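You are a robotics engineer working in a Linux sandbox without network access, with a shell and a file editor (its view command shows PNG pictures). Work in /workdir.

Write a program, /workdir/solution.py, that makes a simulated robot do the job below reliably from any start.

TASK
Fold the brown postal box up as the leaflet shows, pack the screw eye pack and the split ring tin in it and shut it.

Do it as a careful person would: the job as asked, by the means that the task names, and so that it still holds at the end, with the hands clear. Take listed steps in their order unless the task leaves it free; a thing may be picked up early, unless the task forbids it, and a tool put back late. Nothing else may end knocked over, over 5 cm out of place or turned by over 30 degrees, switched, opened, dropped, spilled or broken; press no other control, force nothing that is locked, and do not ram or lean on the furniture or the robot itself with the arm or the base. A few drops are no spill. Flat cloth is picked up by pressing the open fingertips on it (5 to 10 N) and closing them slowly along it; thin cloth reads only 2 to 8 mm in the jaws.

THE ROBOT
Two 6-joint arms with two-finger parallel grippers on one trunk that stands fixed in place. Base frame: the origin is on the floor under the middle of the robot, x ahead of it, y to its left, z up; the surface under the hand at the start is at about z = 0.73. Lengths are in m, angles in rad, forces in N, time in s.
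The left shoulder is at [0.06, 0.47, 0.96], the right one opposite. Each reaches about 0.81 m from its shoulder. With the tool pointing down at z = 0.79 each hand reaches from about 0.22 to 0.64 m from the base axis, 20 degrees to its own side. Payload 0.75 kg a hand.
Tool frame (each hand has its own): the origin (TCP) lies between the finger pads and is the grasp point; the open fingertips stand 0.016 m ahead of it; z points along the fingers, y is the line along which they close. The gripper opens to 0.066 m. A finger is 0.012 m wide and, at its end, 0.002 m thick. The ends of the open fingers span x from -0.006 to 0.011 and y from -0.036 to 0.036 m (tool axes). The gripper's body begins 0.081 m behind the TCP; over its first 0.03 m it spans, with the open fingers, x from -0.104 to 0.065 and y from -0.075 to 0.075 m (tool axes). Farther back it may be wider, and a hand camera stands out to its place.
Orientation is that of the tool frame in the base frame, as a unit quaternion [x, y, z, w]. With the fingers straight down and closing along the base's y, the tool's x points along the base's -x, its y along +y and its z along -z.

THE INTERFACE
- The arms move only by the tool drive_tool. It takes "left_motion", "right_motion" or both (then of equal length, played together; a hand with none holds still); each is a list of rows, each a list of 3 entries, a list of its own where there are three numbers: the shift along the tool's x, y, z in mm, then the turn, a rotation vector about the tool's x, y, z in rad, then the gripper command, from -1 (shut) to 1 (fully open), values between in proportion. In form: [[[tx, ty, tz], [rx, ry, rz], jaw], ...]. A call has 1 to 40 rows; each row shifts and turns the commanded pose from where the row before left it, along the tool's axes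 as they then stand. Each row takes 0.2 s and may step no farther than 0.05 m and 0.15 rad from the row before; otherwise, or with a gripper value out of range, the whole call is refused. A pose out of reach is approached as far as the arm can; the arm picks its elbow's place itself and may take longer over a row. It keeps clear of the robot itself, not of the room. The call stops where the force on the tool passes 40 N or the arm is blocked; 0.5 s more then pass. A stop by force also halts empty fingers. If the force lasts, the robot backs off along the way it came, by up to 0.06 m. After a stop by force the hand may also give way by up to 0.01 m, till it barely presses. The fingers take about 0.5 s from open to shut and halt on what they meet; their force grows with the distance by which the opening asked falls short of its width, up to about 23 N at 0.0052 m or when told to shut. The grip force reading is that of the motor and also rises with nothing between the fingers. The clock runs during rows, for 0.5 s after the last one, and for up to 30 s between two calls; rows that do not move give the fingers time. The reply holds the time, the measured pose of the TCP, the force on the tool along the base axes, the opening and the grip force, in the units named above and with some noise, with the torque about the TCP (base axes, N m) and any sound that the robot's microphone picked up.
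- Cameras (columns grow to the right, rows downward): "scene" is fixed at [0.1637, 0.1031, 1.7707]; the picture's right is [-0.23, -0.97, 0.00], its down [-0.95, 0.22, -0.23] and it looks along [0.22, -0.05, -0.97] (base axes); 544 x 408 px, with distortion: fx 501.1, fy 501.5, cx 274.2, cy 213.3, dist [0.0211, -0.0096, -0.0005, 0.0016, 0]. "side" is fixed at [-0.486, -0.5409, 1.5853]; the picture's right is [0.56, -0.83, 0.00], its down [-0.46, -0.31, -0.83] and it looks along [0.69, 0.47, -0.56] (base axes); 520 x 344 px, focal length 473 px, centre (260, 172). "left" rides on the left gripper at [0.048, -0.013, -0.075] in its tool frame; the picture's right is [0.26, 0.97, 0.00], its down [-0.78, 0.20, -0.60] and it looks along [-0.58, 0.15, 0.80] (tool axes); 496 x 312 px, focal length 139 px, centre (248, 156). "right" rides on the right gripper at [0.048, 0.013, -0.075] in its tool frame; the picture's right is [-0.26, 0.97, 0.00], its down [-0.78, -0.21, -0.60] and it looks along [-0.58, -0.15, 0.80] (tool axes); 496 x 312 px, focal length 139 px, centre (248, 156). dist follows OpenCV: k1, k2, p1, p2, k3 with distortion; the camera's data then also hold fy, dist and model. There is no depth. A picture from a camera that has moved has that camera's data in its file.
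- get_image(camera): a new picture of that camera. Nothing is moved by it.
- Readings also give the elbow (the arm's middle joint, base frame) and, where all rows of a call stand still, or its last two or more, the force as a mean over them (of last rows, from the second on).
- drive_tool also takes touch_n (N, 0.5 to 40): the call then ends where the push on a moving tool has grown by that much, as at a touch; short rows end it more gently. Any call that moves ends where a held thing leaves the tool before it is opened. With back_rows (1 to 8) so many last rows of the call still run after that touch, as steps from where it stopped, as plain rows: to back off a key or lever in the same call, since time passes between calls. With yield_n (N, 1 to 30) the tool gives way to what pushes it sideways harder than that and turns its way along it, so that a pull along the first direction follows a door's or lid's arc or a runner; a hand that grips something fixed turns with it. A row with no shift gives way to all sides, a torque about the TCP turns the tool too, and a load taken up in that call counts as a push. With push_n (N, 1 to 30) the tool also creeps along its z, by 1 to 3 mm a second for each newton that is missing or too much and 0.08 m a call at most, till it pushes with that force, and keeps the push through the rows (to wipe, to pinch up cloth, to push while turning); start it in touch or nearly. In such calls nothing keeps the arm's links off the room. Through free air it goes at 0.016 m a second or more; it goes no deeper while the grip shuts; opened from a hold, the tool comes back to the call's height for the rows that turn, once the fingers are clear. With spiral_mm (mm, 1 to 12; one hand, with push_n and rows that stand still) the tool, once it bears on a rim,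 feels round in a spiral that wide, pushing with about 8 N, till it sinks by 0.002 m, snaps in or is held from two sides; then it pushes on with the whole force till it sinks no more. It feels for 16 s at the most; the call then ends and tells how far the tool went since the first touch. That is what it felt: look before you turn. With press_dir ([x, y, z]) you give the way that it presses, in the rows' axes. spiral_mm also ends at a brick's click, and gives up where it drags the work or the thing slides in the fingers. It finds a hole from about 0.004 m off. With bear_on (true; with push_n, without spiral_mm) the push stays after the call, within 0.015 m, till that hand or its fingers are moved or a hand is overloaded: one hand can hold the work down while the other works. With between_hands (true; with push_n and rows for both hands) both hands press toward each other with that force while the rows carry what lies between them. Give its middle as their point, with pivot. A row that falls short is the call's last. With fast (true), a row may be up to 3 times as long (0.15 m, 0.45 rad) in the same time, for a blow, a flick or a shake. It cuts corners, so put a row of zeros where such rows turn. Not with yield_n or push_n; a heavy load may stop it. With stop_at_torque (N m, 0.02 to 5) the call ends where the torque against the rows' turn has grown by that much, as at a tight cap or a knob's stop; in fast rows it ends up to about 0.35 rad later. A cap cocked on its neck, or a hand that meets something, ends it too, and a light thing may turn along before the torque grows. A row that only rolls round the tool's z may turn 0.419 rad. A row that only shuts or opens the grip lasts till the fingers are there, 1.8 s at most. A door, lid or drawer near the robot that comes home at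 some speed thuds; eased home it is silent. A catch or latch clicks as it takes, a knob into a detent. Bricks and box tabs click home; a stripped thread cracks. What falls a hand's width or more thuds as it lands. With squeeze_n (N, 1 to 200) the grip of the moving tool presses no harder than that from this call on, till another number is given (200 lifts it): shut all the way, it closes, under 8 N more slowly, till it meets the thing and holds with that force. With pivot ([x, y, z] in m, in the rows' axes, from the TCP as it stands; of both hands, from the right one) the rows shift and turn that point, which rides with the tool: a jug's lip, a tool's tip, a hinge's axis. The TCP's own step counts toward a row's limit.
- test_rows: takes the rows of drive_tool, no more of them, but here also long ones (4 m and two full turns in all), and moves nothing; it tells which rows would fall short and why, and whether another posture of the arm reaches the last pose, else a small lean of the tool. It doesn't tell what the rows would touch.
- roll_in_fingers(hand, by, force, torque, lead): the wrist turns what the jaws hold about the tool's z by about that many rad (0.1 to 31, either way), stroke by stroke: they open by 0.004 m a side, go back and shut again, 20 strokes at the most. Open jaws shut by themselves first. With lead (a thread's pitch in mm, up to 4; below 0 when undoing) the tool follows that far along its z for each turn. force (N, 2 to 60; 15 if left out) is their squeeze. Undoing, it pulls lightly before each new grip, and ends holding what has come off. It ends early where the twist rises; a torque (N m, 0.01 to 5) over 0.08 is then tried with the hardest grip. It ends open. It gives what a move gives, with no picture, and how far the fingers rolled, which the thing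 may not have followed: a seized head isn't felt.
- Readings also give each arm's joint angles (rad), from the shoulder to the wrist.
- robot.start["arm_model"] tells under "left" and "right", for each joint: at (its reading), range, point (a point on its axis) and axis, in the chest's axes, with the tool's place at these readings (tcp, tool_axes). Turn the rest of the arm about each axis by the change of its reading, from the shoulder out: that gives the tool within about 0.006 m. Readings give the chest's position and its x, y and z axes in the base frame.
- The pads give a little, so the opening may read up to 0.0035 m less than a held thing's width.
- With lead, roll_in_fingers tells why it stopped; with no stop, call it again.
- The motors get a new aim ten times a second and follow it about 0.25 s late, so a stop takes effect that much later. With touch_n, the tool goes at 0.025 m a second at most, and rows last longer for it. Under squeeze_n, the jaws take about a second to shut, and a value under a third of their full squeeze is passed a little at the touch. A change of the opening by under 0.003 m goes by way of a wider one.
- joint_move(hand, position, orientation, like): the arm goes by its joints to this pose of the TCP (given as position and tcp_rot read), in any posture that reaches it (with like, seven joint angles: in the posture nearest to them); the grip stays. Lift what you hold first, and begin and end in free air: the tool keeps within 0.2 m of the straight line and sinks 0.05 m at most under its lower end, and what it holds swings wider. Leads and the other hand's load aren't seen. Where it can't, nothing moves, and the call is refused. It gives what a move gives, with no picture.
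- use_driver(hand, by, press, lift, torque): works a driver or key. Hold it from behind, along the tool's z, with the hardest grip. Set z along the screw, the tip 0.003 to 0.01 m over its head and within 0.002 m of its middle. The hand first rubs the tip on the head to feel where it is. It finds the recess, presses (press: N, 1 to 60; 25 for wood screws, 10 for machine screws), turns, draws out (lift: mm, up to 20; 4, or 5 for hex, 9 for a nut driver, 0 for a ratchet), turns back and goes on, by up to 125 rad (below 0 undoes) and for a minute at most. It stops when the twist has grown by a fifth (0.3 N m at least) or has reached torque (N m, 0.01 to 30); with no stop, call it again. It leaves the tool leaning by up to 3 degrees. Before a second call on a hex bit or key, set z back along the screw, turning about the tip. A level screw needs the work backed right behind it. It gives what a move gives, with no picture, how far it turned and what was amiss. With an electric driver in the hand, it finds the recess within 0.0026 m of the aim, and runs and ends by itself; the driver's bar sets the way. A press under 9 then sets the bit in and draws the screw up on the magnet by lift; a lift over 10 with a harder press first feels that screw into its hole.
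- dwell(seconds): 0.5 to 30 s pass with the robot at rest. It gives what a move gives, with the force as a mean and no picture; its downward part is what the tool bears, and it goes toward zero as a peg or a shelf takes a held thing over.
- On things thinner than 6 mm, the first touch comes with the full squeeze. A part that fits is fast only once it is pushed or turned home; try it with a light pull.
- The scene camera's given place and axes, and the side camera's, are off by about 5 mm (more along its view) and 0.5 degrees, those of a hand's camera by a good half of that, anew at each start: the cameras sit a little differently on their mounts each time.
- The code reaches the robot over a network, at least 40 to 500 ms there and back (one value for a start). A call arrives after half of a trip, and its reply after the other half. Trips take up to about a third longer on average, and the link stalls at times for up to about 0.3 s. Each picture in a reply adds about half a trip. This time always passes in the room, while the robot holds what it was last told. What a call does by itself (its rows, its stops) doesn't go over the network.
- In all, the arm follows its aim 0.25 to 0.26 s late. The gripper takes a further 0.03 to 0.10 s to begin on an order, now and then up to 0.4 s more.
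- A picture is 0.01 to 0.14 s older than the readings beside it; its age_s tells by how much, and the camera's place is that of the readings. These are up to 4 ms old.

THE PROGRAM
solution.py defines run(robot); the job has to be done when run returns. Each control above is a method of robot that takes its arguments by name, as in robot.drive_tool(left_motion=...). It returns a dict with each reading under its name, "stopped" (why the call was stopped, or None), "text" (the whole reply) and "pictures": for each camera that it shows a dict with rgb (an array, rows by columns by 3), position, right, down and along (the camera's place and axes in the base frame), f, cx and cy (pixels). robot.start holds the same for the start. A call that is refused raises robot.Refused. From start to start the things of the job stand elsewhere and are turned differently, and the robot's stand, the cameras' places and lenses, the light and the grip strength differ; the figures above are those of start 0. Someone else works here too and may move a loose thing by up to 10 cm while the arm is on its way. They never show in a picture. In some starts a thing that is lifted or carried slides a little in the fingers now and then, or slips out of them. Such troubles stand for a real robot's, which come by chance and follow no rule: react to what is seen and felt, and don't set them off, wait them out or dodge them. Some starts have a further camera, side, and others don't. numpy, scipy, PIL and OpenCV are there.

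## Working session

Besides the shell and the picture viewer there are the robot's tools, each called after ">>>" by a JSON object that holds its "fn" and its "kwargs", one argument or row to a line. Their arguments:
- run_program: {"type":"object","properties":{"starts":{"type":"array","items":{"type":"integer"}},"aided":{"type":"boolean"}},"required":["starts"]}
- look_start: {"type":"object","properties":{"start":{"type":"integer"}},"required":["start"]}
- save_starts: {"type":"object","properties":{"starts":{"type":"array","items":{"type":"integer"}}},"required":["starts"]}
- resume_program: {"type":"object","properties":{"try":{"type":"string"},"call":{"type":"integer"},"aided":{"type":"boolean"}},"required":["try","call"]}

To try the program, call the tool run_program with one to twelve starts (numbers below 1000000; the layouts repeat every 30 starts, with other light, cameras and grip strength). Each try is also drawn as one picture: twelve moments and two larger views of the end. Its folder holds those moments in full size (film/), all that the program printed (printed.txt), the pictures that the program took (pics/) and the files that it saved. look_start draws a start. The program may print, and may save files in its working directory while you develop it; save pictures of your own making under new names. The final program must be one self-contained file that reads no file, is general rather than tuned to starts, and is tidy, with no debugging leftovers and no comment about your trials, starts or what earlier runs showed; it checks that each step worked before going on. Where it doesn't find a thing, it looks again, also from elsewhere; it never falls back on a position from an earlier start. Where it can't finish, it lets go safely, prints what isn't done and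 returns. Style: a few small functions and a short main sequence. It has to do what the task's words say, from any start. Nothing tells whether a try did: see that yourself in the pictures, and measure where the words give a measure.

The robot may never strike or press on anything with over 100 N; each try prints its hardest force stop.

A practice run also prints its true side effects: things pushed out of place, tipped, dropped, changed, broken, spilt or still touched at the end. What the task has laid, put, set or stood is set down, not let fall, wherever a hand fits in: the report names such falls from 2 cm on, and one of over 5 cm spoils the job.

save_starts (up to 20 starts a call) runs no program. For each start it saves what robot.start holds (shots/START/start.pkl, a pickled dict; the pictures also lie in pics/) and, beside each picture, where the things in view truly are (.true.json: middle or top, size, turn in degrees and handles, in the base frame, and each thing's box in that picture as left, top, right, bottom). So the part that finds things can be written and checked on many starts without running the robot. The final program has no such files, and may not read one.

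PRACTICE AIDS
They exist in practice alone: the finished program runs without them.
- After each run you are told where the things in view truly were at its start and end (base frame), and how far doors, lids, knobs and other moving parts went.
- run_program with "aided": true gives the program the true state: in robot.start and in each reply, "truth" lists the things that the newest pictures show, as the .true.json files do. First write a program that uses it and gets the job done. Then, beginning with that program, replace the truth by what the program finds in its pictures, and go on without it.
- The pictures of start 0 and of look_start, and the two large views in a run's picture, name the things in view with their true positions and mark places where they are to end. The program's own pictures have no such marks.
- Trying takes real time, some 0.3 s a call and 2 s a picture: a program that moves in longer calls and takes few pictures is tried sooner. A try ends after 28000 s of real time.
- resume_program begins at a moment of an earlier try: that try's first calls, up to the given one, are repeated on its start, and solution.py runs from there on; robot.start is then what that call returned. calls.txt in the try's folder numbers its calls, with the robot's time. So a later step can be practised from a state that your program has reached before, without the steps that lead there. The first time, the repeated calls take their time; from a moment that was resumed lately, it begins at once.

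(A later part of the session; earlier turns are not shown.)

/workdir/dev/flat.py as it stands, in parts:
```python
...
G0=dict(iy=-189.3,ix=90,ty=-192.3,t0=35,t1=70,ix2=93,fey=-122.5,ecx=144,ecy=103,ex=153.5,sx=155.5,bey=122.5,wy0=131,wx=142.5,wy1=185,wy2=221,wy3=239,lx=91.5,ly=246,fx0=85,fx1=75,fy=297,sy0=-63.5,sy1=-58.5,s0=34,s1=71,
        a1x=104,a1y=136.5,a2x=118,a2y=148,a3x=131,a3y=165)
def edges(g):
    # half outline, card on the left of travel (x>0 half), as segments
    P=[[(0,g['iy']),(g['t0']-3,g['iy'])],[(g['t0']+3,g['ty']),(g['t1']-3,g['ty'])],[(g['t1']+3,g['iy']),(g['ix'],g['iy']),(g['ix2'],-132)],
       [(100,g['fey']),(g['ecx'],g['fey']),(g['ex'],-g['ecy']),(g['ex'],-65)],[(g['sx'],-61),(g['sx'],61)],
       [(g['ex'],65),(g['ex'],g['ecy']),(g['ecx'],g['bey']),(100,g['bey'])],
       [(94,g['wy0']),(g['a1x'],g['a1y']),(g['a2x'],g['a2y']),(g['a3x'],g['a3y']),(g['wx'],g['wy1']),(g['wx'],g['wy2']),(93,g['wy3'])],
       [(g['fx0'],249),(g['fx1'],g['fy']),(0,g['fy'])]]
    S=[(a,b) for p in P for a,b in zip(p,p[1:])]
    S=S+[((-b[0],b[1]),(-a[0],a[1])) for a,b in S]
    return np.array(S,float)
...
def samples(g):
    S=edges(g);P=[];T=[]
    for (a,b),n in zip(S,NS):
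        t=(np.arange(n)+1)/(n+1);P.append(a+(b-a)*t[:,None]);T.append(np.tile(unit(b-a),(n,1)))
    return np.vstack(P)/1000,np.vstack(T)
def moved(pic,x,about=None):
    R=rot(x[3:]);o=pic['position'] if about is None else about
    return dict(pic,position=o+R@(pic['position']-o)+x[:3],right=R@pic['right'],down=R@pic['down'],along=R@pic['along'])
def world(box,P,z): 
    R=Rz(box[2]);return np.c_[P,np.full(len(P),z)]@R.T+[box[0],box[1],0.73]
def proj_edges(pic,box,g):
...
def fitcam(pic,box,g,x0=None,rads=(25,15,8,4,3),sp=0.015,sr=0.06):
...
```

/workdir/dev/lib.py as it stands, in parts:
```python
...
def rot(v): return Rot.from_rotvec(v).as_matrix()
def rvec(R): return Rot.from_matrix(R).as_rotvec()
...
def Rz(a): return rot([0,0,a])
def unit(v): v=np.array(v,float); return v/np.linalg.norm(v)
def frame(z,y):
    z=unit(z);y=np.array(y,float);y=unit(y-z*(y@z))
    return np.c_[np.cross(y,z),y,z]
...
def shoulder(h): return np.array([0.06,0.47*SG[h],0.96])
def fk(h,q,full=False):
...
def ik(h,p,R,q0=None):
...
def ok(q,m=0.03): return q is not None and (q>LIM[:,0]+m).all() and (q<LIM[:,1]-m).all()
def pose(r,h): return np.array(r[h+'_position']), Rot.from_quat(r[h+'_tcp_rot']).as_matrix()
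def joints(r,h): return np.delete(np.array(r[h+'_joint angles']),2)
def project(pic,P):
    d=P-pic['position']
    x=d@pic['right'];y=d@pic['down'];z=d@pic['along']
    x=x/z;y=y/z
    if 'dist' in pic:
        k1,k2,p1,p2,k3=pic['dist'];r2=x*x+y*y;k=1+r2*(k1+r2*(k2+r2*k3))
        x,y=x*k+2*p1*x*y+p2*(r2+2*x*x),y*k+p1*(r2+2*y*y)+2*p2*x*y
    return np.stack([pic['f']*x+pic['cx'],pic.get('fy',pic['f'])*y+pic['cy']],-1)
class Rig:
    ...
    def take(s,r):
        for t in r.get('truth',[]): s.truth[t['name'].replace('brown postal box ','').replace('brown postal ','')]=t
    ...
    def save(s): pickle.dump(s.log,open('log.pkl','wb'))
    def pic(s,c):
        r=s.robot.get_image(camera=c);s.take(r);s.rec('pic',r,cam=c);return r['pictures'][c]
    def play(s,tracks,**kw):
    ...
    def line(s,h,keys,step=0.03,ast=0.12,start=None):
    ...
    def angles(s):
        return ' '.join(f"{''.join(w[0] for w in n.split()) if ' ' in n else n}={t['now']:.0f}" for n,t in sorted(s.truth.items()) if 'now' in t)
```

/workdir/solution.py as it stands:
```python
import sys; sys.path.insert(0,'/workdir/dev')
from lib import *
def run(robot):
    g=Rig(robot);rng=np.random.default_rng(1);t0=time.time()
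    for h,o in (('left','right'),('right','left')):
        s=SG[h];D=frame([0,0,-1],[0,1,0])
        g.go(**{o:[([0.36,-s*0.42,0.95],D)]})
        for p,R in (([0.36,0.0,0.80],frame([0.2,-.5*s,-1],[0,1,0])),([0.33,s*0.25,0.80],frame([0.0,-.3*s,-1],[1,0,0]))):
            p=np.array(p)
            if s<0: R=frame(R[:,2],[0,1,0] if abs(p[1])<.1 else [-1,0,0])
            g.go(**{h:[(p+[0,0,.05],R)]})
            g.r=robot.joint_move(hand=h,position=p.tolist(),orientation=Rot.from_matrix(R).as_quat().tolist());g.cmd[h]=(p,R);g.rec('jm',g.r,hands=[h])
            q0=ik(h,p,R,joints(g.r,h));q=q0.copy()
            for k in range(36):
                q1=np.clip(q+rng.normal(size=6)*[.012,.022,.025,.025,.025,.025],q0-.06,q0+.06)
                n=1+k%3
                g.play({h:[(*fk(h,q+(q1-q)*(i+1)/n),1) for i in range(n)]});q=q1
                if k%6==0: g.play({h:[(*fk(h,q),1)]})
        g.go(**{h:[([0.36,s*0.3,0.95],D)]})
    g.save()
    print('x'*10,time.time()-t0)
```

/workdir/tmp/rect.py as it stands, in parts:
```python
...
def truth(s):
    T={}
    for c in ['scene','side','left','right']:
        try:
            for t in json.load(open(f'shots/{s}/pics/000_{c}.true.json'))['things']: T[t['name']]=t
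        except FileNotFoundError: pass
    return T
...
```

```bash
cd /workdir; ls -la --time-style=full-iso runs/005*/solution.py runs/005*/log.pkl; cat > tmp/fric.py <<'E'
import sys; sys.path.insert(0,'/workdir/dev')
from lib import *
L=pickle.load(open(f'runs/005_start21/log.pkl','rb'))
h='left'
for e in L[2:40]:
    r=e['r'];q=joints(r,h);qc=ik(h,*e['cmd'][h],q)
    print(e['kind'][0],((q-qc)*1000).round().astype(int),((q-joints(e['last'],h))*1000).round().astype(int),r[h+'_force'],r[h+'_wrist_torque'])
E
python3 tmp/fric.py
```

```text
-rw-r--r-- 1 agent agent 376096 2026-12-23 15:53:07.118393840 +0000 runs/005_start21/log.pkl
-rw-r--r-- 1 agent agent   1123 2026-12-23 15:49:17.796220923 +0000 runs/005_start21/solution.py
-rw-r--r-- 1 agent agent 376193 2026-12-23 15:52:59.616769519 +0000 runs/005_start26/log.pkl
-rw-r--r-- 1 agent agent   1123 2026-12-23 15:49:19.002638373 +0000 runs/005_start26/solution.py
j [-3  9 -2  5 10 -5] [0 0 0 0 0 0] [1.9, -1.3, 3.1] [0.09, 0.08, 0.04]
m [ -7   9   3   5  -6 -10] [0 0 0 0 0 0] [0.3, 0.0, 1.6] [-0.13, -0.03, 0.01]
m [ -6   9   5   4  -6 -10] [0 0 0 0 0 0] [1.4, 0.4, 2.9] [-0.06, -0.07, -0.05]
m [ 1  6  3  0  0 -7] [0 0 0 0 0 0] [1.0, -1.2, 4.1] [0.15, 0.03, -0.12]
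m [  2  12  13   8   2 -11] [0 0 0 0 0 0] [-3.8, 3.8, 2.4] [0.11, 0.11, 0.05]
m [ 4 17 10 -1  7 -8] [0 0 0 0 0 0] [-4.7, 6.6, 0.8] [-0.09, -0.08, -0.06]
m [ 4 36 12 -4  2 -2] [0 0 0 0 0 0] [1.1, -0.7, -6.6] [-0.09, -0.1, -0.06]
m [ -2  34  17 -11   2   3] [0 0 0 0 0 0] [0.1, 0.2, -5.3] [0.06, -0.02, -0.16]
m [ 4 35  8  0  4  6] [0 0 0 0 0 0] [2.8, -5.4, -4.4] [0.09, 0.13, 0.07]
m [ 4 35  8  0  4  6] [0 0 0 0 0 0] [4.1, -5.7, -5.5] [0.09, 0.13, 0.03]
m [  5  35  11 -10   4  15] [0 0 0 0 0 0] [2.5, -3.4, -5.7] [0.04, 0.21, 0.15]
m [-2 13  3  6 -1 -2] [0 0 0 0 0 0] [1.4, -1.0, 1.2] [-0.14, 0.01, 0.19]
m [-6 33 -4  0 12  3] [0 0 0 0 0 0] [6.4, -7.5, -4.7] [0.05, 0.2, 0.04]
m [-6 27 18  2  2  1] [0 0 0 0 0 0] [-1.0, 2.4, -4.3] [-0.08, -0.08, 0.09]
m [-3 10 15 -7  2  8] [0 0 0 0 0 0] [-4.8, 8.4, 1.6] [-0.09, -0.08, -0.02]
m [ 7  6  8 -6 -1 10] [0 0 0 0 0 0] [-2.8, 1.7, 3.5] [-0.07, -0.11, 0.07]
m [ 5  8  8 -6  4  8] [0 0 0 0 0 0] [-3.3, 3.6, 3.4] [-0.06, -0.08, 0.09]
m [ 2 18 -4  0 13  1] [0 0 0 0 0 0] [3.1, -4.6, 1.8] [0.1, 0.11, -0.06]
m [ -3   8  16 -13  -2   6] [0 0 0 0 0 0] [-5.9, 9.1, 1.8] [-0.09, -0.12, -0.08]
m [-6  7 14  1  0 -2] [0 0 0 0 0 0] [-5.5, 6.8, 2.4] [-0.12, -0.06, 0.11]
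m [-4 13  5  0 11  3] [0 0 0 0 0 0] [-4.4, 5.0, 2.8] [0.15, 0.11, 0.02]
m [-2  8 -2  2  9  3] [0 0 0 0 0 0] [2.1, -1.1, 2.9] [0.14, 0.12, 0.03]
m [ -2  12  11 -12   8   9] [0 0 0 0 0 0] [-5.2, 8.5, 1.3] [-0.09, -0.13, -0.07]
m [-2 12 11 -3  8  9] [0 0 0 0 0 0] [-3.7, 3.9, 1.6] [0.1, 0.12, 0.04]
m [ -3  12  10 -11  17   1] [0 0 0 0 0 0] [-5.6, 8.1, 2.0] [0.19, 0.0, -0.14]
m [ -3  36   7 -11   3  16] [0 0 0 0 0 0] [1.7, -2.3, -5.6] [-0.11, -0.05, 0.03]
m [ 5 23  7 -5 11 -3] [0 0 0 0 0 0] [1.7, -1.5, -1.9] [0.09, 0.08, -0.08]
m [ 5 17  7  0 10  7] [0 0 0 0 0 0] [-2.8, 0.5, -0.7] [-0.09, 0.08, 0.16]
m [ 5 37  7 -8  8  2] [0 0 0 0 0 0] [1.1, -3.0, -6.2] [-0.02, -0.13, -0.01]
m [-1 39  7 -5  2  8] [0 0 0 0 0 0] [2.2, -3.0, -5.8] [-0.09, -0.11, 0.09]
m [-1 39  7 -5  2  6] [0 0 0 0 0 0] [1.5, -3.1, -5.5] [-0.09, -0.09, 0.06]
m [-4 36  7 -5  9  2] [0 0 0 0 0 0] [4.4, -6.1, -4.3] [0.08, 0.03, -0.07]
m [ 4 31  7 -2  3 -4] [0 0 0 0 0 0] [1.2, -4.0, -3.5] [-0.13, -0.07, 0.04]
m [ 4 25 -5  1  2 -2] [0 0 0 0 0 0] [4.2, -6.4, -0.9] [-0.01, -0.03, -0.01]
m [ 5 27  1  0  7 -7] [0 0 0 0 0 0] [3.7, -7.0, -0.9] [0.18, 0.07, -0.12]
m [  6   9  13   3   0 -11] [0 0 0 0 0 0] [-4.2, 6.0, 3.0] [0.05, 0.01, -0.11]
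m [ -2   7  14 -10   4  13] [0 0 0 0 0 0] [-3.6, 4.3, 1.9] [0.11, 0.15, 0.06]
m [ 0  7 14 -8  4 13] [0 0 0 0 0 0] [-5.0, 6.6, 2.7] [0.14, 0.15, 0.0]
```

View /workdir/runs/005_start21/film.png

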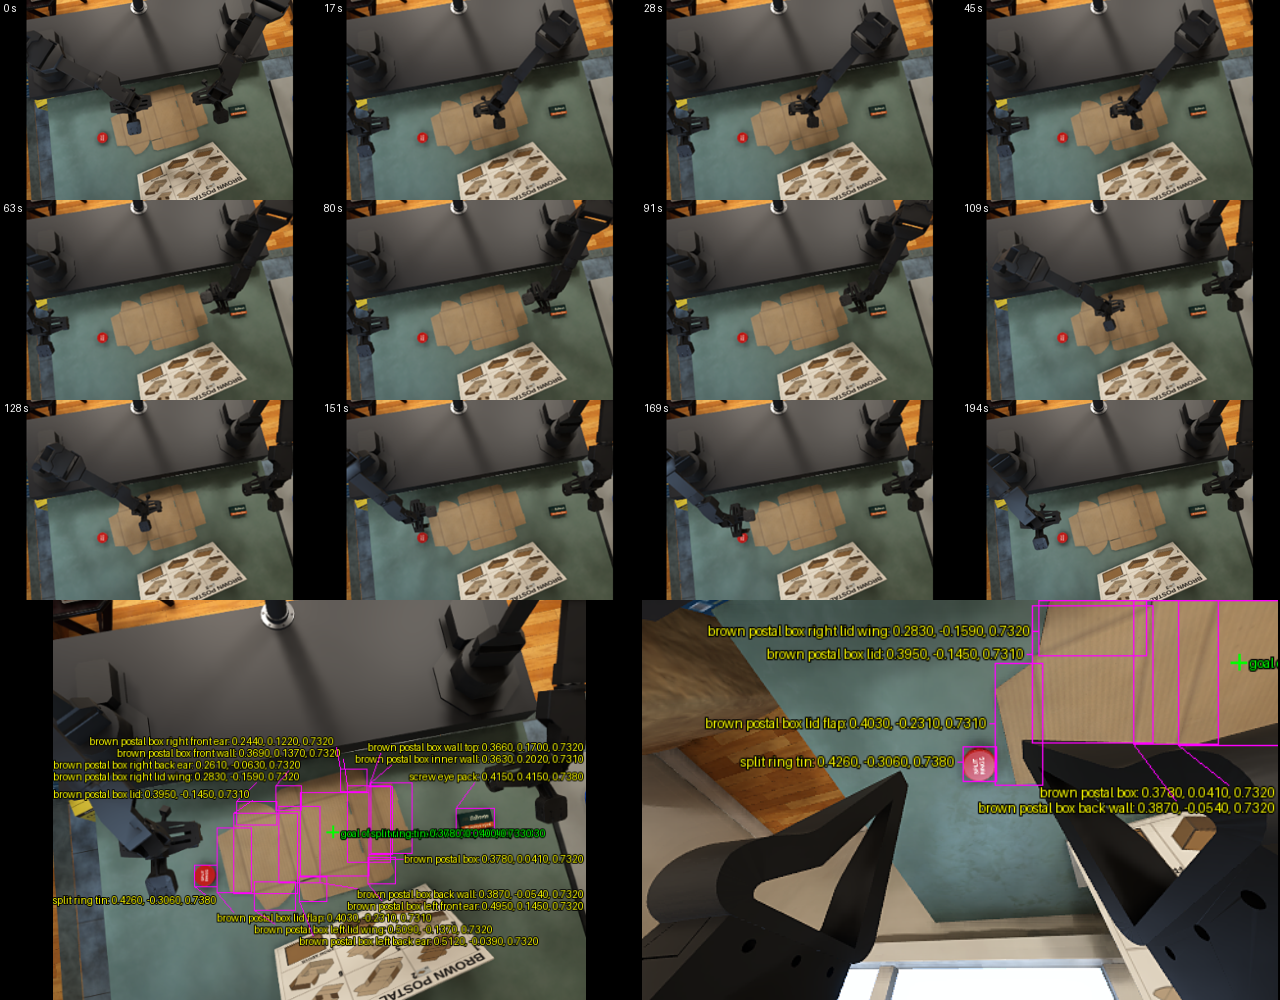

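```bash
cd /workdir; cat > tmp/fric.py <<'E'
import sys; sys.path.insert(0,'/workdir/dev')
from lib import *
for run in ['005_start21','005_start26']:
  L=pickle.load(open(f'runs/{run}/log.pkl','rb'))
  idx=[i for i,e in enumerate(L) if e['kind']=='jm']
  for i in idx:
    h=L[i]['hands'][0];D=[];V=[];F=[];Z=[]
    for k in range(i+1,i+43):
        r=L[k]['r'];q=joints(r,h);D.append(q-ik(h,*L[k]['cmd'][h],q));V.append(q-joints(L[k-1]['r'],h));Z.append(r[h+'_position'][2])
        p,R,J,el,w=fk(h,q,True)
        F.append(np.r_[J[:3,:3].T@r[h+'_force'],J[3:,3:].T@r[h+'_wrist_torque']])
    D=np.array(D)*1000;V=np.array(V)*1000;F=np.array(F)
    print(run,h,q.round(1),'reach %.2f'%np.hypot(*(w-shoulder(h))[:2]),min(Z))
    print('   ',' | '.join(f"{D[V[:,j]>3,j].mean():.0f}~{D[V[:,j]>3,j].std():.0f} {D[V[:,j]<-3,j].mean():.0f}~{D[V[:,j]<-3,j].std():.0f}" for j in range(6)))
    X=np.c_[F,np.ones(len(F))]
    print('   resid',np.array([(X@np.linalg.lstsq(X,D[:,j],rcond=None)[0]-D[:,j]).std() for j in range(6)]).round(1), np.array([np.polyfit(F[:,j],D[:,j],1) for j in range(6)]).round(1).tolist())
E
python3 tmp/fric.py
```

```text
005_start21 left [1.  0.6 1.6 0.3 0.4 0.7] reach 0.47 0.769
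    -4~2 4~1 | 8~2 36~1 | 0~7 11~4 | -3~5 -2~6 | 3~4 7~5 | -1~6 3~7
   resid [3.3 1.9 2.9 4.5 3.9 5.9] [[4.2, -0.3], [6.4, 17.3], [3.0, 6.4], [17.4, -2.6], [18.7, 4.4], [28.2, 1.4]]
005_start21 left [ 0.5  0.3  2.2  0.6  0.6 -1.5] reach 0.33 0.7874
    -4~4 4~3 | 3~2 24~1 | -2~2 13~3 | -5~5 -4~6 | 1~3 6~3 | -4~7 5~6
   resid [3.6 2.3 2.3 4.7 2.3 6. ] [[4.7, -1.1], [7.2, 9.5], [3.4, 4.3], [10.6, -4.3], [19.5, 3.5], [36.1, 0.9]]
005_start21 right [0.9 0.7 1.5 0.3 0.5 0.7] reach 0.47 0.7622
    -7~3 5~4 | 8~2 25~16 | -3~8 14~3 | 2~5 4~5 | 1~5 4~6 | -8~5 -3~5
   resid [3.5 2.4 3.3 4.1 3.1 4.8] [[6.5, -0.6], [4.1, 20.0], [3.1, 7.4], [12.0, 3.5], [-0.6, 1.1], [28.4, -4.6]]
005_start21 right [ 0.5  0.3  2.3  0.5  0.5 -1.4] reach 0.30 0.7846
    -7~2 6~3 | 4~3 25~2 | -0~2 13~1 | -4~6 -2~7 | -0~4 -0~3 | -1~7 1~6
   resid [3.5 2.2 2.4 4.6 2.9 5.5] [[8.2, 1.0], [6.0, 11.7], [3.1, 5.9], [38.5, -2.3], [12.1, -0.3], [8.9, -0.3]]
005_start26 left [1.  0.6 1.6 0.3 0.4 0.7] reach 0.47 0.7694
    -5~1 5~1 | 10~1 38~2 | -1~3 11~4 | -2~6 -2~5 | 4~5 7~3 | 1~7 3~7
   resid [4.  1.7 2.8 5.2 3.3 5.5] [[4.1, -0.2], [6.3, 18.6], [2.6, 5.8], [0.7, -2.5], [11.5, 5.2], [43.0, 2.1]]
005_start26 left [ 0.5  0.3  2.2  0.6  0.6 -1.5] reach 0.33 0.7866
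    -7~2 5~2 | 4~2 25~2 | -2~2 10~3 | -5~5 -6~6 | 0~3 6~3 | 2~7 4~7
   resid [3.1 1.9 2.6 4.9 2.9 5.5] [[9.0, -0.5], [7.5, 11.1], [2.6, 4.5], [2.8, -5.9], [31.9, 2.8], [43.0, 1.9]]
005_start26 right [0.9 0.7 1.5 0.3 0.5 0.6] reach 0.47 0.7624
    -5~2 5~1 | 9~2 26~15 | -5~9 14~5 | 1~5 4~5 | -0~4 3~8 | -7~6 -1~7
   resid [3.5 2.4 3.5 4.5 4.4 4.8] [[6.6, 0.5], [4.3, 19.4], [3.5, 7.5], [2.4, 1.9], [8.7, 1.0], [45.1, -3.3]]
005_start26 right [ 0.5  0.3  2.3  0.4  0.5 -1.4] reach 0.30 0.7835
    -5~2 6~2 | 5~2 23~3 | 1~4 14~2 | -2~5 -4~6 | -0~3 1~4 | -1~7 2~7
   resid [3.  2.3 2.5 4.1 2.9 4.9] [[6.1, 0.7], [4.9, 11.6], [3.3, 6.3], [24.4, -2.1], [14.2, 1.0], [23.5, -0.1]]
```

```bash
cd /workdir; cat > tmp/fric2.py <<'E'
import sys; sys.path.insert(0,'/workdir/dev')
from lib import *
rows=[]
for run in ['005_start21','005_start26','004_start0']:
  L=pickle.load(open(f'runs/{run}/log.pkl','rb'));L=[e for e in L if e['kind']!='pic']
  for k in range(1,len(L)):
    h=L[k]['hands'][0];r=L[k]['r'];q=joints(r,h)
    if r[h+'_position'][2]<0.775 or r[h+'_position'][2]>0.9: continue
    p,R,J,el,w=fk(h,q,True);u=np.r_[unit((w-shoulder(h))[:2]),0]
    rows.append(np.r_[(q-ik(h,*L[k]['cmd'][h],q))*1000,(q-joints(L[k-1]['r'],h))*1000,q,(w-shoulder(h))@u,(el-shoulder(h))@u,R[:,2]@u,run[2]=='4'])
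A=np.array(rows)
for a in A[A[:,-1]>0]:
    if abs(a[6:12]).max()>30: print(a[:6].round(),np.sign(a[7:9]),a[13:15].round(2),a[18:21].round(2))
E
python3 tmp/fric2.py
```

```text
[ -5.  -3.   2. -19.  11.  12.] [ 1. -1.] [0.98 1.  ] [0.56 0.28 0.29]
[  2.  23. -10.  -1.   3.   4.] [-1.  1.] [0.74 1.11] [0.53 0.25 0.09]
[ 2. -6. -8. -9. -1.  8.] [-1.  1.] [0.71 1.26] [ 0.52  0.24 -0.02]
[ -7.  21. -12.   4.   3. -16.] [-1.  1.] [0.61 1.67] [0.45 0.22 0.28]
[-5. -5.  7. -2. -3. -7.] [ 1. -1.] [0.78 1.13] [ 0.54  0.25 -0.01]
[ -4.  37. -40.  -5.  22.   3.] [ 1. -1.] [1.03 0.64] [ 0.59  0.29 -0.43]
[  2.  28. -19.   5.  10.  -8.] [1. 1.] [1.05 0.7 ] [ 0.59  0.29 -0.02]
[ 6. -6.  9. -6. -7.  9.] [-1.  1.] [0.62 1.61] [0.46 0.22 0.32]
[-6. -6. 11. -6. -2. -4.] [-1. -1.] [0.5 1.6] [0.46 0.2  0.4 ]
[-5. -9. 12.  3. -3.  7.] [ 1. -1.] [0.72 1.27] [0.52 0.24 0.08]
[  4.  -5.  -6. -10.   6.   3.] [ 1. -1.] [0.72 1.23] [0.52 0.24 0.45]
[-3. -9. 13. -2. -5.  9.] [ 1. -1.] [0.81 1.02] [ 0.55  0.26 -0.23]
[ -1.  -5.  -3. -12.   6.   8.] [-1.  1.] [0.78 1.23] [0.53 0.25 0.53]
[-2. 24. -4. -3. -6. -6.] [-1.  1.] [0.6 1.4] [0.49 0.22 0.4 ]
[-3. -5. -0.  1. 12. -9.] [ 1. -1.] [0.65 1.5 ] [0.48 0.23 0.3 ]
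[-3. -3.  1. -1.  8.  7.] [ 1. -1.] [0.78 1.34] [0.51 0.25 0.38]
[  3.  17. -18. -41.   5.  29.] [-1.  1.] [0.34 2.02] [0.37 0.16 0.53]
[ -4.   5. -14.   4.   6.  -3.] [ 1. -1.] [1.02 0.63] [ 0.59  0.29 -0.43]
[  4.  29. -20.  -4.  15.   9.] [-1.  1.] [0.66 1.47] [0.49 0.23 0.1 ]
[  6.   8. -33. -12.  18.   5.] [ 1. -1.] [0.86 0.96] [ 0.56  0.27 -0.17]
[ -4.  22. -48.   4.  27.  -7.] [ 1. -1.] [1.09 0.52] [ 0.59  0.29 -0.44]
[ -0.  30. -24. -16.  18.  11.] [-1.  1.] [1.02 0.82] [0.58 0.29 0.19]
[  6.  38. -21.  -4.  18.  -6.] [-1. -1.] [0.98 0.71] [0.58 0.28 0.02]
[ 11.  32. -23.  -6.  13.   9.] [-1.  1.] [0.64 1.4 ] [0.49 0.23 0.21]
[  9.  -6.  -4. -13.  -3.  16.] [1. 1.] [0.72 1.63] [0.46 0.24 0.09]
[-4. 11.  1.  4.  5. -8.] [-1. -1.] [0.6  1.41] [0.49 0.22 0.36]
[  7.  20. -18. -16.   6.  -1.] [-1.  1.] [0.41 1.91] [0.39 0.18 0.11]
[ -4.  -8.   6. -16.   8.  10.] [ 1. -1.] [0.61 1.56] [0.47 0.22 0.48]
```

```bash
cd /workdir; python3 - <<'E'
import re
s=open('dev/flat.py').read()
a=s.index('G0=dict');b=s.index('def edges')
s=s[:a]+"G0={'iy': -189.6, 'ix': 90.8, 'ty': -192.6, 't0': 35.0, 't1': 70.0, 'ix2': 93.7, 'fey': -123.2, 'ecx': 143.4, 'ecy': 103.2, 'ex': 153.5, 'sx': 155.4, 'bey': 123.2, 'wy0': 132.8, 'wx': 142.9, 'wy1': 187.8, 'wy2': 222.0, 'wy3': 241.9, 'fx0': 87.3, 'fx1': 75.4, 'fy': 299.4,'a1x': 106.1, 'a1y': 136.1, 'a2x': 119.5, 'a2y': 147.9, 'a3x': 132.0, 'a3y': 166.1}\n"+s[b:]
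open('dev/flat.py','w').write(s)
E
cat > dev/ctl.py <<'E'
from flat import *
import os, warnings; warnings.simplefilter('ignore')
TIP=np.array([0.0025,0,0.016])
COMP=np.array([6,6.5,3,25,18,35])*1e-3
def band(h,q):
    p,R,J,el,w=fk(h,q,True);u=np.r_[unit((w-shoulder(h))[:2]),0]
    G=(w-shoulder(h))@u+.5*(el-shoulder(h))@u+.08*R[:,2]@u
    return np.array([-5,21*G-4.4,-1,-1,0,-2])*1e-3,np.array([5,60*G,12.5,1,6,2])*1e-3
def coarse(pic,box):
    f=pic['rgb'].astype(np.float32);c=(f[...,0]-f[...,1])/(f.max(2)+10)
    c=np.clip((c-0.03)*10,-1,1)*(f.max(2)>45);c=cv2.GaussianBlur(c,(0,0),1.5)
    uv,n,fr=proj_edges(pic,box,G0);best=(-1e9,None)
    P,T=samples(G0);N=np.c_[T[:,1],-T[:,0]];A=world(box,P-N*.008,.003)[::2];B=world(box,P+N*.008,.003)[::2]
    a=np.radians(np.arange(-7.5,7.6,1.5))
    for v in np.stack(np.meshgrid(a,a,a),-1).reshape(-1,3):
        q=moved(pic,np.r_[0,0,0,v],pic['position']+pic['along']*.08)
        s=0
        for W,sg in ((A,1),(B,-1)):
            u=project(q,W);k=(u>0).all(1)&(u<c.shape[::-1]).all(1)&((W-q['position'])@q['along']>.02)
            s+=sg*c[u[k,1].astype(int),u[k,0].astype(int)].sum()
        if s>best[0]: best=(s,np.r_[q['position']-pic['position'],v])
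    return best[1]
def campred(h,th,pic,q):
    p0,R0=fk(h,q);p1,R1=fk(h,q+th[:6]);D=R1@R0.T
    return np.r_[p1+D@(pic['position']-p0)+R1@th[6:9]-pic['position'],rvec(D@R0@rot(th[9:12])@R0.T)]
SIG=np.array([.03,.02,.02,.06,.06,.06]+[.002,.002,.003]+[.005]*3)
def solve_arm(h,O):
    def res(th):
        return np.r_[np.concatenate([W@(campred(h,th,pic,q)-x) for pic,q,x,W in O]),th/SIG]
    s=least_squares(res,np.zeros(12),x_scale=SIG,loss='soft_l1');return s.x,s.cost
class Bot(Rig):
    def __init__(s,robot,resume=None):
        s.robot=robot;s.log=[];s.truth={};s.th={h:np.zeros(12) for h in H};s.calls=0;s.r=robot.start
        s.des={};s.cmd={};s.jaw={h:1. for h in H};s.box=None
        if resume:
            st=pickle.load(open(f'/workdir/runs/{resume[0]}/states.pkl','rb'))[resume[1]]
            s.__dict__.update(st)
        s.states={};s.take(robot.start)
    def mark(s,name):
        import copy
        s.states[name]=copy.deepcopy({k:v for k,v in s.__dict__.items() if k not in('robot','log','states')})
        pickle.dump(s.states,open('states.pkl','wb'));print('MARK',name,'call',s.calls,'t',s.r['time'])
    def rec(s,kind,r,**k):
        s.calls+=1;s.log.append(dict(kind=kind,r=r,cmd=dict(s.cmd),des=dict(s.des),jaw=dict(s.jaw),last=s.r,th=dict(s.th),box=s.box,**k))
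    def jm(s,h,p,R):
        p=np.array(p,float)
        s.r=s.robot.joint_move(hand=h,position=p.tolist(),orientation=Rot.from_matrix(R).as_quat().tolist(),like=np.insert(ik(h,p,R),2,0).tolist());s.cmd[h]=(p,R);s.des[h]=s.true(h);s.rec('jm',s.r,hands=[h])
    def q(s,h):
        q=joints(s.r,h);q2=ik(h,*pose(s.r,h),q);return q if q2 is None or abs(q2-q).max()>.01 else q2
    def true(s,h): return fk(h,s.q(h)+s.th[h][:6])
    def comp(s,h,track):
        q=s.q(h);qc=ik(h,*s.cmd[h],q);out=[];d=q-qc
        for k in track:
            p,R,j=k[:3];qd=ik(h,p,R,q)
            if not ok(qd,0): raise RuntimeError(f'unreachable {h} {p} {R[:,2]} {qd}')
            qd=qd-s.th[h][:6];lo,hi=band(h,qd);v=qd-q
            d=np.where(v>8e-4,lo,np.where(v<-8e-4,hi,np.clip(d,lo,hi)));q=np.where(abs(v)>8e-4,qd,q)
            f=COMP*(fk(h,qd,True)[2][:3].T@k[3]) if len(k)>3 else 0
            out.append((*fk(h,qd-d+f),j))
        return out
    def run(s,tracks,**kw):
        T={h:s.comp(h,t) for h,t in tracks.items()}
        n=max(len(t) for t in T.values());T={h:t+[t[-1]]*(n-len(t)) for h,t in T.items()};O={h:[] for h in T};prev={h:(*s.cmd[h],s.jaw[h]) for h in T}
        for i in range(n):
            m=int(max(max(np.ceil(np.linalg.norm(T[h][i][0]-prev[h][0])/.048),np.ceil(np.linalg.norm(rvec(prev[h][1].T@T[h][i][1]))/.145),1) for h in T))
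            for h in T:
                (p0,R0,j0),(p1,R1,j1)=prev[h],T[h][i]
                O[h]+=[(p0+(p1-p0)*k/m,R0@rot(rvec(R0.T@R1)*k/m),j1) for k in range(1,m+1)];prev[h]=T[h][i]
        for h,t in tracks.items(): s.des[h]=t[-1][:2]
        return s.play(O,**kw)
    def path(s,h,keys,step=.03,F=None):
        t=s.line(h,keys,step,start=(*s.des[h],s.jaw[h]))
        return t if F is None else [(*k,np.array(F,float)) for k in t]
    def go(s,step=.03,F=None,kw={},**keys):
        return s.run({h:s.path(h,k,step,F) for h,k in keys.items()},**kw)
    # box frame, mm
    def B(s): return Rz(s.box[2]),np.array([s.box[0],s.box[1],.73])
    def at(s,tip,z,y,jaw=-1,f=0,step=None):
        Rb,o=s.B();R=Rb@frame(z,y);off=TIP+[0,f*(0.0165*(jaw+1)+.001),0]
        k=(o+Rb@np.array(tip)/1000-R@off,R,jaw)
        return k if step is None else (*k,step/1000)
    def tip(s,h,f=0):
        Rb,o=s.B();p,R=s.true(h);return (Rb.T@(p+R@(TIP+[0,f*(s.r[h+'_grip_width']/2+.001),0])-o)*1000).round(1)
    def force(s,h): return (s.B()[0].T@s.r[h+'_force']).round(1)
    def tbox(s):
        b=s.truth['box'];return [*b['centre'][:2],np.radians(b['yaw'])]
    def look(s,tag='',cams=('scene',)):
        for c in cams: s.pic(c)
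        b=s.tbox();print(tag,'|',s.angles(),'| box',((np.array(b[:2])-s.box[:2])*1000).round(),np.degrees(b[2]-s.box[2]).round(),s.truth['box']['tilt'])
    def calibrate(s):
        D=frame([0,0,-1],[0,1,0])
        for h in H: s.jm(h,[.36,SG[h]*.36,.95],D)
        s.pic('scene');s.box=np.array(s.tbox())
        for h in H:
            g=SG[h];O=[];c=np.array([s.box[0],s.box[1],0])
            mid=c+Rz(s.box[2])@[0,.05,0]
            for dx,dy,z,lean,yaw in [(0.0,.12,.90,(0,-.2),0.2),(.02,.1,.82,(.1,-.7),1.2),(-.02,.02,.82,(.5,-.6),-.2),(0,.2,.81,(-.3,-.1),-.9),(-.05,.2,.82,(.0,.1),1.3)]:
                p=np.array([min(mid[0]+dx,.42),mid[1]+g*dy,z]);R=frame([lean[0],g*lean[1],-1],Rz(-g*yaw)@[0,1,0])
                while not ok(ik(h,p,R),.2): p[:2]+=.01*unit(shoulder(h)[:2]-p[:2])
                s.go(step=.04,**{h:[(p,R),(p,R)]});pic=s.pic(h);q=s.q(h)
                x0=coarse(pic,s.box) if not O else campred(h,s.th[h],pic,q)
                x,m,n,good,res,J=fitcam(pic,s.box,G0,x0,rads=(14,8,4,3,3),sp=.1,sr=.3)
                C=np.linalg.inv(J.T@J/.25**2)+np.diag([.0004**2]*3+[.002**2]*3)
                O.append((pic,q,x,np.linalg.inv(np.linalg.cholesky(C))));s.th[h],cost=solve_arm(h,O)
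                print(h[0],good.sum(),np.median(abs(res)).round(2),round(cost,1),end='; ')
            print(np.degrees(s.th[h][:6]).round(1),(s.th[h][6:9]*1000).round(1))
            s.go(step=.04,**{h:[([.36,g*.33,.92],D)]})
E
cat > solution.py <<'E'
import sys; sys.path.insert(0,'/workdir/dev')
from ctl import *
def run(robot):
    g=Bot(robot)
    try: main(g)
    finally: g.save()
def main(g):
    g.calibrate();g.mark('cal')
    # right holds
    z=[-.35,-.6,-1];y=[1,0,0]
    z=[-.35,-.6,-1];y=[.6,-1,0]
    g.go(right=[g.at([0,-45,60],z,y),g.at([0,-45,15],z,y)]);print(g.tip('right'),g.force('right'))
    for zz in (8,5,3,1,-1):
        g.go(right=[g.at([0,-45,zz],z,y)]);print(zz,g.tip('right'),g.force('right'))
    g.go(right=[g.at([0,-45,3],z,y)]*2,F=[0,0,-8]);print(g.tip('right'),g.force('right'))
    z=[0,1,-.9];y=[0,0,1]
    if not ok(ik('left',*g.at([0,-205,5],z,y)[:2])): y=[0,0,-1]
    f=-y[2]
    A=lambda p,st=None:g.at(p,z,y,1,f,st)
    g.go(left=[A([0,-205,60]),A([0,-205,10])]);print(g.tip('left',f),g.force('left'))
    for p in ([0,-205,3],[0,-203,0],[0,-200,-2],[0,-194,-3],[0,-188,-3],[0,-182,-3],[0,-176,-3],[0,-170,-3]):
        g.go(left=[A(p,3)]);print(p,g.tip('left',f),g.force('left'))
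        if p[1]>-190: g.look(cams=('left','scene'))
    g.mark('under')
E
```

```text
(no output)
```

>>> {"fn": "run_program", "kwargs": {
  "starts": [21],
  "aided": true
}}

```text
start 21: the program crashed; ended at 54 s after 32 calls; force stops 0; side effects: post box is still touched; picture: runs/006_start21/film.png
truly, at the start (base frame, m): brown postal box middle [0.38, 0.053, 0.731], turned -175.0 degrees; screw eye pack middle [0.415, 0.415, 0.738], turned 89.0 degrees; brown postal box inside top [0.38, 0.051, 0.733], turned -175.0 degrees; split ring tin middle [0.426, -0.306, 0.738], turned 172.0 degrees; brown postal box inner wall middle [0.366, 0.214, 0.731], turned to -0.0 degrees (shut 90.0, open 0.0); brown postal box wall top middle [0.369, 0.181, 0.731], turned to -0.0 degrees (shut 90.0, open 0.0); brown postal box front wall middle [0.372, 0.149, 0.731], turned to -0.0 degrees (shut 90.0, open 0.0); brown postal box lid middle [0.396, -0.134, 0.731], turned to -0.0 degrees (shut 90.0, open 0.0); brown postal box back wall middle [0.388, -0.043, 0.731], turned to -0.0 degrees (shut 90.0, open 0.0); brown postal box right lid wing middle [0.283, -0.147, 0.731], turned to 0.0 degrees (shut 90.0, open 0.0); brown postal box right back ear middle [0.262, -0.051, 0.731], turned to 0.0 degrees (shut 90.0, open 0.0); brown postal box right front ear middle [0.246, 0.134, 0.731], turned to -0.0 degrees (shut 90.0, open 0.0); brown postal box left front ear middle [0.497, 0.156, 0.731], turned to -0.0 degrees (shut 90.0, open 0.0); brown postal box lid flap middle [0.404, -0.22, 0.731], turned to -0.0 degrees (shut 90.0, open 0.0); brown postal box right side middle [0.254, 0.042, 0.731], turned to -0.0 degrees (shut 90.0, open 0.0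); brown postal box left lid wing middle [0.51, -0.127, 0.731], turned to 0.0 degrees (shut 90.0, open 0.0)
truly, at the end (base frame, m): brown postal box middle [0.38, 0.051, 0.731], turned -175.0 degrees; screw eye pack middle [0.415, 0.415, 0.738], turned 89.0 degrees; brown postal box inside top [0.38, 0.049, 0.733], turned -175.0 degrees; split ring tin middle [0.426, -0.306, 0.738], turned 172.0 degrees; brown postal box front wall middle [0.371, 0.147, 0.732], turned to 0.0 degrees (shut 90.0, open 0.0); brown postal box wall top middle [0.368, 0.18, 0.732], turned to -0.0 degrees (shut 90.0, open 0.0); brown postal box inner wall middle [0.365, 0.212, 0.732], turned to -0.0 degrees (shut 90.0, open 0.0); brown postal box right side middle [0.254, 0.04, 0.732], turned to 0.0 degrees (shut 90.0, open 0.0); brown postal box left side middle [0.505, 0.062, 0.732], turned to 0.0 degrees (shut 90.0, open 0.0); brown postal box right front ear middle [0.246, 0.132, 0.732], turned to 0.0 degrees (shut 90.0, open 0.0); brown postal box back wall middle [0.388, -0.045, 0.731], turned to -0.0 degrees (shut 90.0, open 0.0); brown postal box left front ear middle [0.497, 0.154, 0.732], turned to 0.0 degrees (shut 90.0, open 0.0); brown postal box right back ear middle [0.262, -0.052, 0.732], turned to 0.0 degrees (shut 90.0, open 0.0); brown postal box left back ear middle [0.513, -0.03, 0.732], turned to 0.0 degrees (shut 90.0, open 0.0); brown postal box lid middle [0.396, -0.135, 0.732], turned to 0.0 degrees (shut 90.0, open 0.0); brown postal box right lid wing middle [0.283, -0.149, 0.732], turned to 0.0 degrees (shut 90.0, open 0.0)
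truly, parts that move: brown postal box inner wall turns from 90 (shut) to 0 (open) degrees: -0 at the start, -0 to -0 on the way, -0 at the end; brown postal box wall top turns from 90 (shut) to 0 (open) degrees: -0 at the start, -0 to -0 on the way, -0 at the end; brown postal box front wall turns from 90 (shut) to 0 (open) degrees: -0 at the start, -0 to -0 on the way, 0 at the end; brown postal box lid turns from 90 (shut) to 0 (open) degrees: -0 at the start, -0 to -0 on the way, 0 at the end; brown postal box back wall turns from 90 (shut) to 0 (open) degrees: -0 at the start, -0 to -0 on the way, -0 at the end; brown postal box right lid wing turns from 90 (shut) to 0 (open) degrees: 0 at the start, 0 to 0 on the way, 0 at the end; brown postal box right back ear turns from 90 (shut) to 0 (open) degrees: 0 at the start, 0 to 0 on the way, 0 at the end; brown postal box right front ear turns from 90 (shut) to 0 (open) degrees: -0 at the start, -0 to -0 on the way, 0 at the end
l 159 0.1 1.6; l 178 0.12 4.8; l 132 0.09 8.2; l 70 0.12 14.5; l 238 0.12 16.5; [-1.2 -1.1  1.3  4.4 -1.6  0.8] [-3.1  1.8  4.4]
r 164 0.08 2.2; r 184 0.12 7.2; r 128 0.07 11.4; r 85 0.13 15.4; r 236 0.09 25.7; [-0.7  1.  -1.1  0.1  2.5  0.2] [-4.4 -2.3 -0.8]
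MARK cal call 25 t 45.0
[  2.  -43.5  14.7] [ 7.2 11.2  5. ]
8 [  1.2 -45.4   8.5] [9.6 9.7 4.9]
5 [  1.5 -45.2   5.5] [6.3 8.7 4.9]
3 [  0.1 -45.6   3.7] [4.9 8.5 4.7]
1 [ -0.4 -45.8   2.7] [-1.6 -3.4  4.6]
-1 [ -1.9 -46.7   3.1] [2.6 1.9 3.9]
[ -0.3 -44.5   2.6] [-7.  -9.9  1.6]
Traceback (most recent call last):
  File "solution.py", line 5, in run
    try: main(g)
         ~~~~^^^
  File "solution.py", line 20, in main
    g.go(left=[A([0,-205,60]),A([0,-205,10])]);print(g.tip('left',f),g.force('left'))
    ~~~~^^^^^^^^^^^^^^^^^^^^^^^^^^^^^^^^^^^^^^
  File "/workdir/dev/ctl.py", line 75, in go
    return s.run({h:s.path(h,k,step,F) for h,k in keys.items()},**kw)
           ~~~~~^^^^^^^^^^^^^^^^^^^^^^^^^^^^^^^^^^^^^^^^^^^^^^^^^^^^^
  File "/workdir/dev/ctl.py", line 62, in run
    T={h:s.comp(h,t) for h,t in tracks.items()}
         ~~~~~~^^^^^
  File "/workdir/dev/ctl.py", line 55, in comp
    if not ok(qd,0): raise RuntimeError(f'unreachable {h} {p} {R[:,2]} {qd}')
                     ^^^^^^^^^^^^^^^^^^^^^^^^^^^^^^^^^^^^^^^^^^^^^^^^^^^^^^^^
RuntimeError: unreachable left [0.3604 0.2752 0.8585] [ 0.3925 -0.5107 -0.7649] [ 0.396   0.0327  2.503   1.6457  0.3264 -3.065 ]
```

```bash
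cd /workdir; python3 - <<'E'
s=open('dev/ctl.py').read()
s=s.replace("    # box frame, mm\n","""    def jpath(s,h,keys,step=.04):
        q=s.q(h)+s.th[h][:6];out=[];j=s.jaw[h]
        for k in keys:
            q1=ik(h,np.array(k[0],float),k[1],q);j=k[2] if len(k)>2 else j
            if not ok(q1,0):
                if q1 is None: raise RuntimeError(f'out of reach {h} {k[0]}')
                q1=flip(q1)
            if not ok(q1,0): raise RuntimeError(f'limits {h} {k[0]} {q1}')
            n=int(max(1,np.ceil(abs(q1-q).max()/.14),np.ceil(np.linalg.norm(fk(h,q1)[0]-fk(h,q)[0])/step)))
            out+=[(*fk(h,q+(q1-q)*i/n),j) for i in range(1,n+1)];q=q1
        return out
    def hop(s,**keys): return s.run({h:s.jpath(h,k) for h,k in keys.items()})
    # box frame, mm
""")
s=s.replace("class Bot","""def flip(q): return np.r_[q[:3],q[3]-np.pi*np.sign(q[3]),-q[4],q[5]-np.pi*np.sign(q[5])]
class Bot""")
s=s.replace("    def mark(s,name):","    def mark(s,name):").replace("        s.states={};s.take(robot.start)","        s.states={};s.take(robot.start)")
open('dev/ctl.py','w').write(s)
E
cat > solution.py <<'E'
import sys; sys.path.insert(0,'/workdir/dev')
from ctl import *
def run(robot):
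    g=Bot(robot,('006_start21','cal'))
    try: main(g)
    finally: g.save()
def main(g):
    z=[-.35,-.6,-1];y=[.6,-1,0]
    g.hop(right=[g.at([0,-45,60],z,y)]);g.go(right=[g.at([0,-45,10],z,y),g.at([0,-45,3],z,y,step=3)])
    g.go(right=[g.at([0,-45,3],z,y)]*2,F=[0,0,-8]);print(g.tip('right'),g.force('right'))
    z=[0,1,-.9];y=[0,0,1]
    for y in ([0,0,1],[0,0,-1]): print(ik('left',*g.at([0,-205,5],z,y)[:2]))
    y=[0,0,1];f=-y[2]
    A=lambda p,st=None:g.at(p,z,y,1,f,st)
    g.hop(left=[A([0,-205,70])]);g.go(left=[A([0,-205,10])]);print(g.tip('left',f),g.force('left'))
    for p in ([0,-205,3],[0,-203,0],[0,-200,-2],[0,-194,-3],[0,-188,-3],[0,-182,-3],[0,-176,-3],[0,-170,-3]):
        g.go(left=[A(p,3)]);print(p,g.tip('left',f),g.force('left'))
        if p[1]>-190: g.look(cams=('left','scene'))
    g.mark('under')
E
```

```text
(no output)
```

>>> {"fn": "resume_program", "kwargs": {
  "try": "006_start21",
  "call": 25,
  "aided": true
}}

```text
start 21: the program ran to its end; ended at 68 s after 21 calls; force stops 1, the hardest at 40 N; side effects: post box is still touched; post box inner is still touched; picture: runs/007_start21/film.png
truly, at the start (base frame, m): brown postal box middle [0.38, 0.053, 0.731], turned -175.0 degrees; screw eye pack middle [0.415, 0.415, 0.738], turned 89.0 degrees; brown postal box inside top [0.38, 0.051, 0.733], turned -175.0 degrees; split ring tin middle [0.426, -0.306, 0.738], turned 172.0 degrees; brown postal box inner wall middle [0.366, 0.214, 0.731], turned to -0.0 degrees (shut 90.0, open 0.0); brown postal box wall top middle [0.369, 0.181, 0.731], turned to -0.0 degrees (shut 90.0, open 0.0); brown postal box front wall middle [0.372, 0.149, 0.731], turned to -0.0 degrees (shut 90.0, open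 0.0); brown postal box lid middle [0.396, -0.134, 0.731], turned to -0.0 degrees (shut 90.0, open 0.0); brown postal box back wall middle [0.388, -0.043, 0.731], turned to -0.0 degrees (shut 90.0, open 0.0); brown postal box right lid wing middle [0.283, -0.147, 0.731], turned to 0.0 degrees (shut 90.0, open 0.0); brown postal box right back ear middle [0.262, -0.051, 0.731], turned to 0.0 degrees (shut 90.0, open 0.0); brown postal box right front ear middle [0.246, 0.134, 0.731], turned to -0.0 degrees (shut 90.0, open 0.0); brown postal box left front ear middle [0.497, 0.156, 0.731], turned to -0.0 degrees (shut 90.0, open 0.0); brown postal box lid flap middle [0.404, -0.22, 0.731], turned to -0.0 degrees (shut 90.0, open 0.0); brown postal box right side middle [0.254, 0.042, 0.731], turned to -0.0 degrees (shut 90.0, open 0.0); brown postal box left lid wing middle [0.51, -0.127, 0.731], turned to 0.0 degrees (shut 90.0, open 0.0)
truly, at the end (base frame, m): brown postal box middle [0.381, 0.047, 0.731], turned -176.0 degrees; screw eye pack middle [0.415, 0.415, 0.738], turned 89.0 degrees; brown postal box inside top [0.382, 0.045, 0.733], turned -176.0 degrees; split ring tin middle [0.426, -0.306, 0.738], turned 172.0 degrees; brown postal box inner wall middle [0.369, 0.208, 0.732], turned to -0.0 degrees (shut 90.0, open 0.0); brown postal box front wall middle [0.374, 0.143, 0.732], turned to 0.3 degrees (shut 90.0, open 0.0); brown postal box wall top middle [0.371, 0.176, 0.732], turned to 0.0 degrees (shut 90.0, open 0.0); brown postal box right side middle [0.256, 0.037, 0.732], turned to 0.0 degrees (shut 90.0, open 0.0); brown postal box right front ear middle [0.249, 0.13, 0.732], turned to 0.0 degrees (shut 90.0, open 0.0); brown postal box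 left side middle [0.507, 0.057, 0.732], turned to 0.0 degrees (shut 90.0, open 0.0); brown postal box left front ear middle [0.5, 0.149, 0.732], turned to 0.0 degrees (shut 90.0, open 0.0); brown postal box back wall middle [0.389, -0.049, 0.732], turned to -0.0 degrees (shut 90.0, open 0.0); brown postal box right back ear middle [0.263, -0.055, 0.732], turned to 0.0 degrees (shut 90.0, open 0.0); brown postal box left back ear middle [0.514, -0.036, 0.732], turned to 0.0 degrees (shut 90.0, open 0.0); brown postal box lid middle [0.396, -0.14, 0.732], turned to 0.0 degrees (shut 90.0, open 0.0); brown postal box right lid wing middle [0.283, -0.152, 0.732], turned to 0.0 degrees (shut 90.0, open 0.0)
truly, parts that move: brown postal box inner wall turns from 90 (shut) to 0 (open) degrees: -0 at the start, -0 to -0 on the way, -0 at the end; brown postal box wall top turns from 90 (shut) to 0 (open) degrees: -0 at the start, -0 to -0 on the way, 0 at the end; brown postal box front wall turns from 90 (shut) to 0 (open) degrees: -0 at the start, -0 to 0.3 on the way, 0.3 at the end; brown postal box lid turns from 90 (shut) to 0 (open) degrees: -0 at the start, -0 to -0 on the way, 0 at the end; brown postal box back wall turns from 90 (shut) to 0 (open) degrees: -0 at the start, -0 to -0 on the way, -0 at the end; brown postal box right lid wing turns from 90 (shut) to 0 (open) degrees: 0 at the start, 0 to 0 on the way, 0 at the end; brown postal box right back ear turns from 90 (shut) to 0 (open) degrees: 0 at the start, 0 to 0 on the way, 0 at the end; brown postal box right front ear turns from 90 (shut) to 0 (open) degrees: -0 at the start, -0 to -0 on the way, 0 at the end
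[ -0.7 -44.8   2.1] [ 4.8  6.9 17.4]
[0.1844 0.6115 2.2972 1.6261 0.7997 1.886 ]
[ 0.1798  0.6158  2.2795  1.6086  0.8001 -1.2368]
[  -1.3 -206.1   10.2] [ 4.8 -3.   5.5]
[0, -205, 3] [  -2.8 -204.8    3.4] [ 2.2 -1.7  5.2]
[0, -203, 0] [  -3.  -204.8    2.8] [ 8.7 -9.8 14.5]
[0, -200, -2] [  -3.1 -204.7    2.6] [ 11.3 -15.7  24.9]
  ! 62.5 stopped in row 3 (left hand): the force on the tool passed its limit at 40 N (the readings are from after the stop); the commanded pose is now the measured one []
[0, -194, -3] [  -3.1 -204.3    2.9] [-0.2 -0.9  3.1]
[0, -188, -3] [  -3.2 -204.2    3. ] [ 1.9 -8.7  6.1]
 | bw=0 fw=0 iw=-0 lbe=0 lfe=0 llw=0 ls=0 lid=-0 lf=-0 rbe=0 rfe=0 rlw=0 rs=0 wt=-0 | box [0. 1.] 0.0 0
[0, -182, -3] [  -1.3 -194.2    3.7] [ 3.7 -2.9  2.4]
 | bw=0 fw=0 iw=-0 lbe=0 lfe=0 llw=0 ls=0 lid=-0 lf=-0 rbe=0 rfe=0 rlw=0 rs=0 wt=-0 | box [1. 1.] 0.0 0
[0, -176, -3] [  -3.1 -191.3    3.7] [ 4.6 -5.6  4. ]
 | bw=-0 fw=0 iw=-0 lbe=0 lfe=0 llw=0 ls=0 lid=0 lf=-0 rbe=0 rfe=0 rlw=0 rs=0 wt=-0 | box [1. 0.] 0.0 0
[0, -170, -3] [  -5.2 -186.2    4.1] [ 5.2 -6.2  3.4]
 | bw=-0 fw=0 iw=-0 lbe=0 lfe=0 llw=0 ls=0 lid=0 lf=-0 rbe=0 rfe=0 rlw=0 rs=0 wt=0 | box [ 1. -6.] -1.0 0
MARK under call 46 t 68.0
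```

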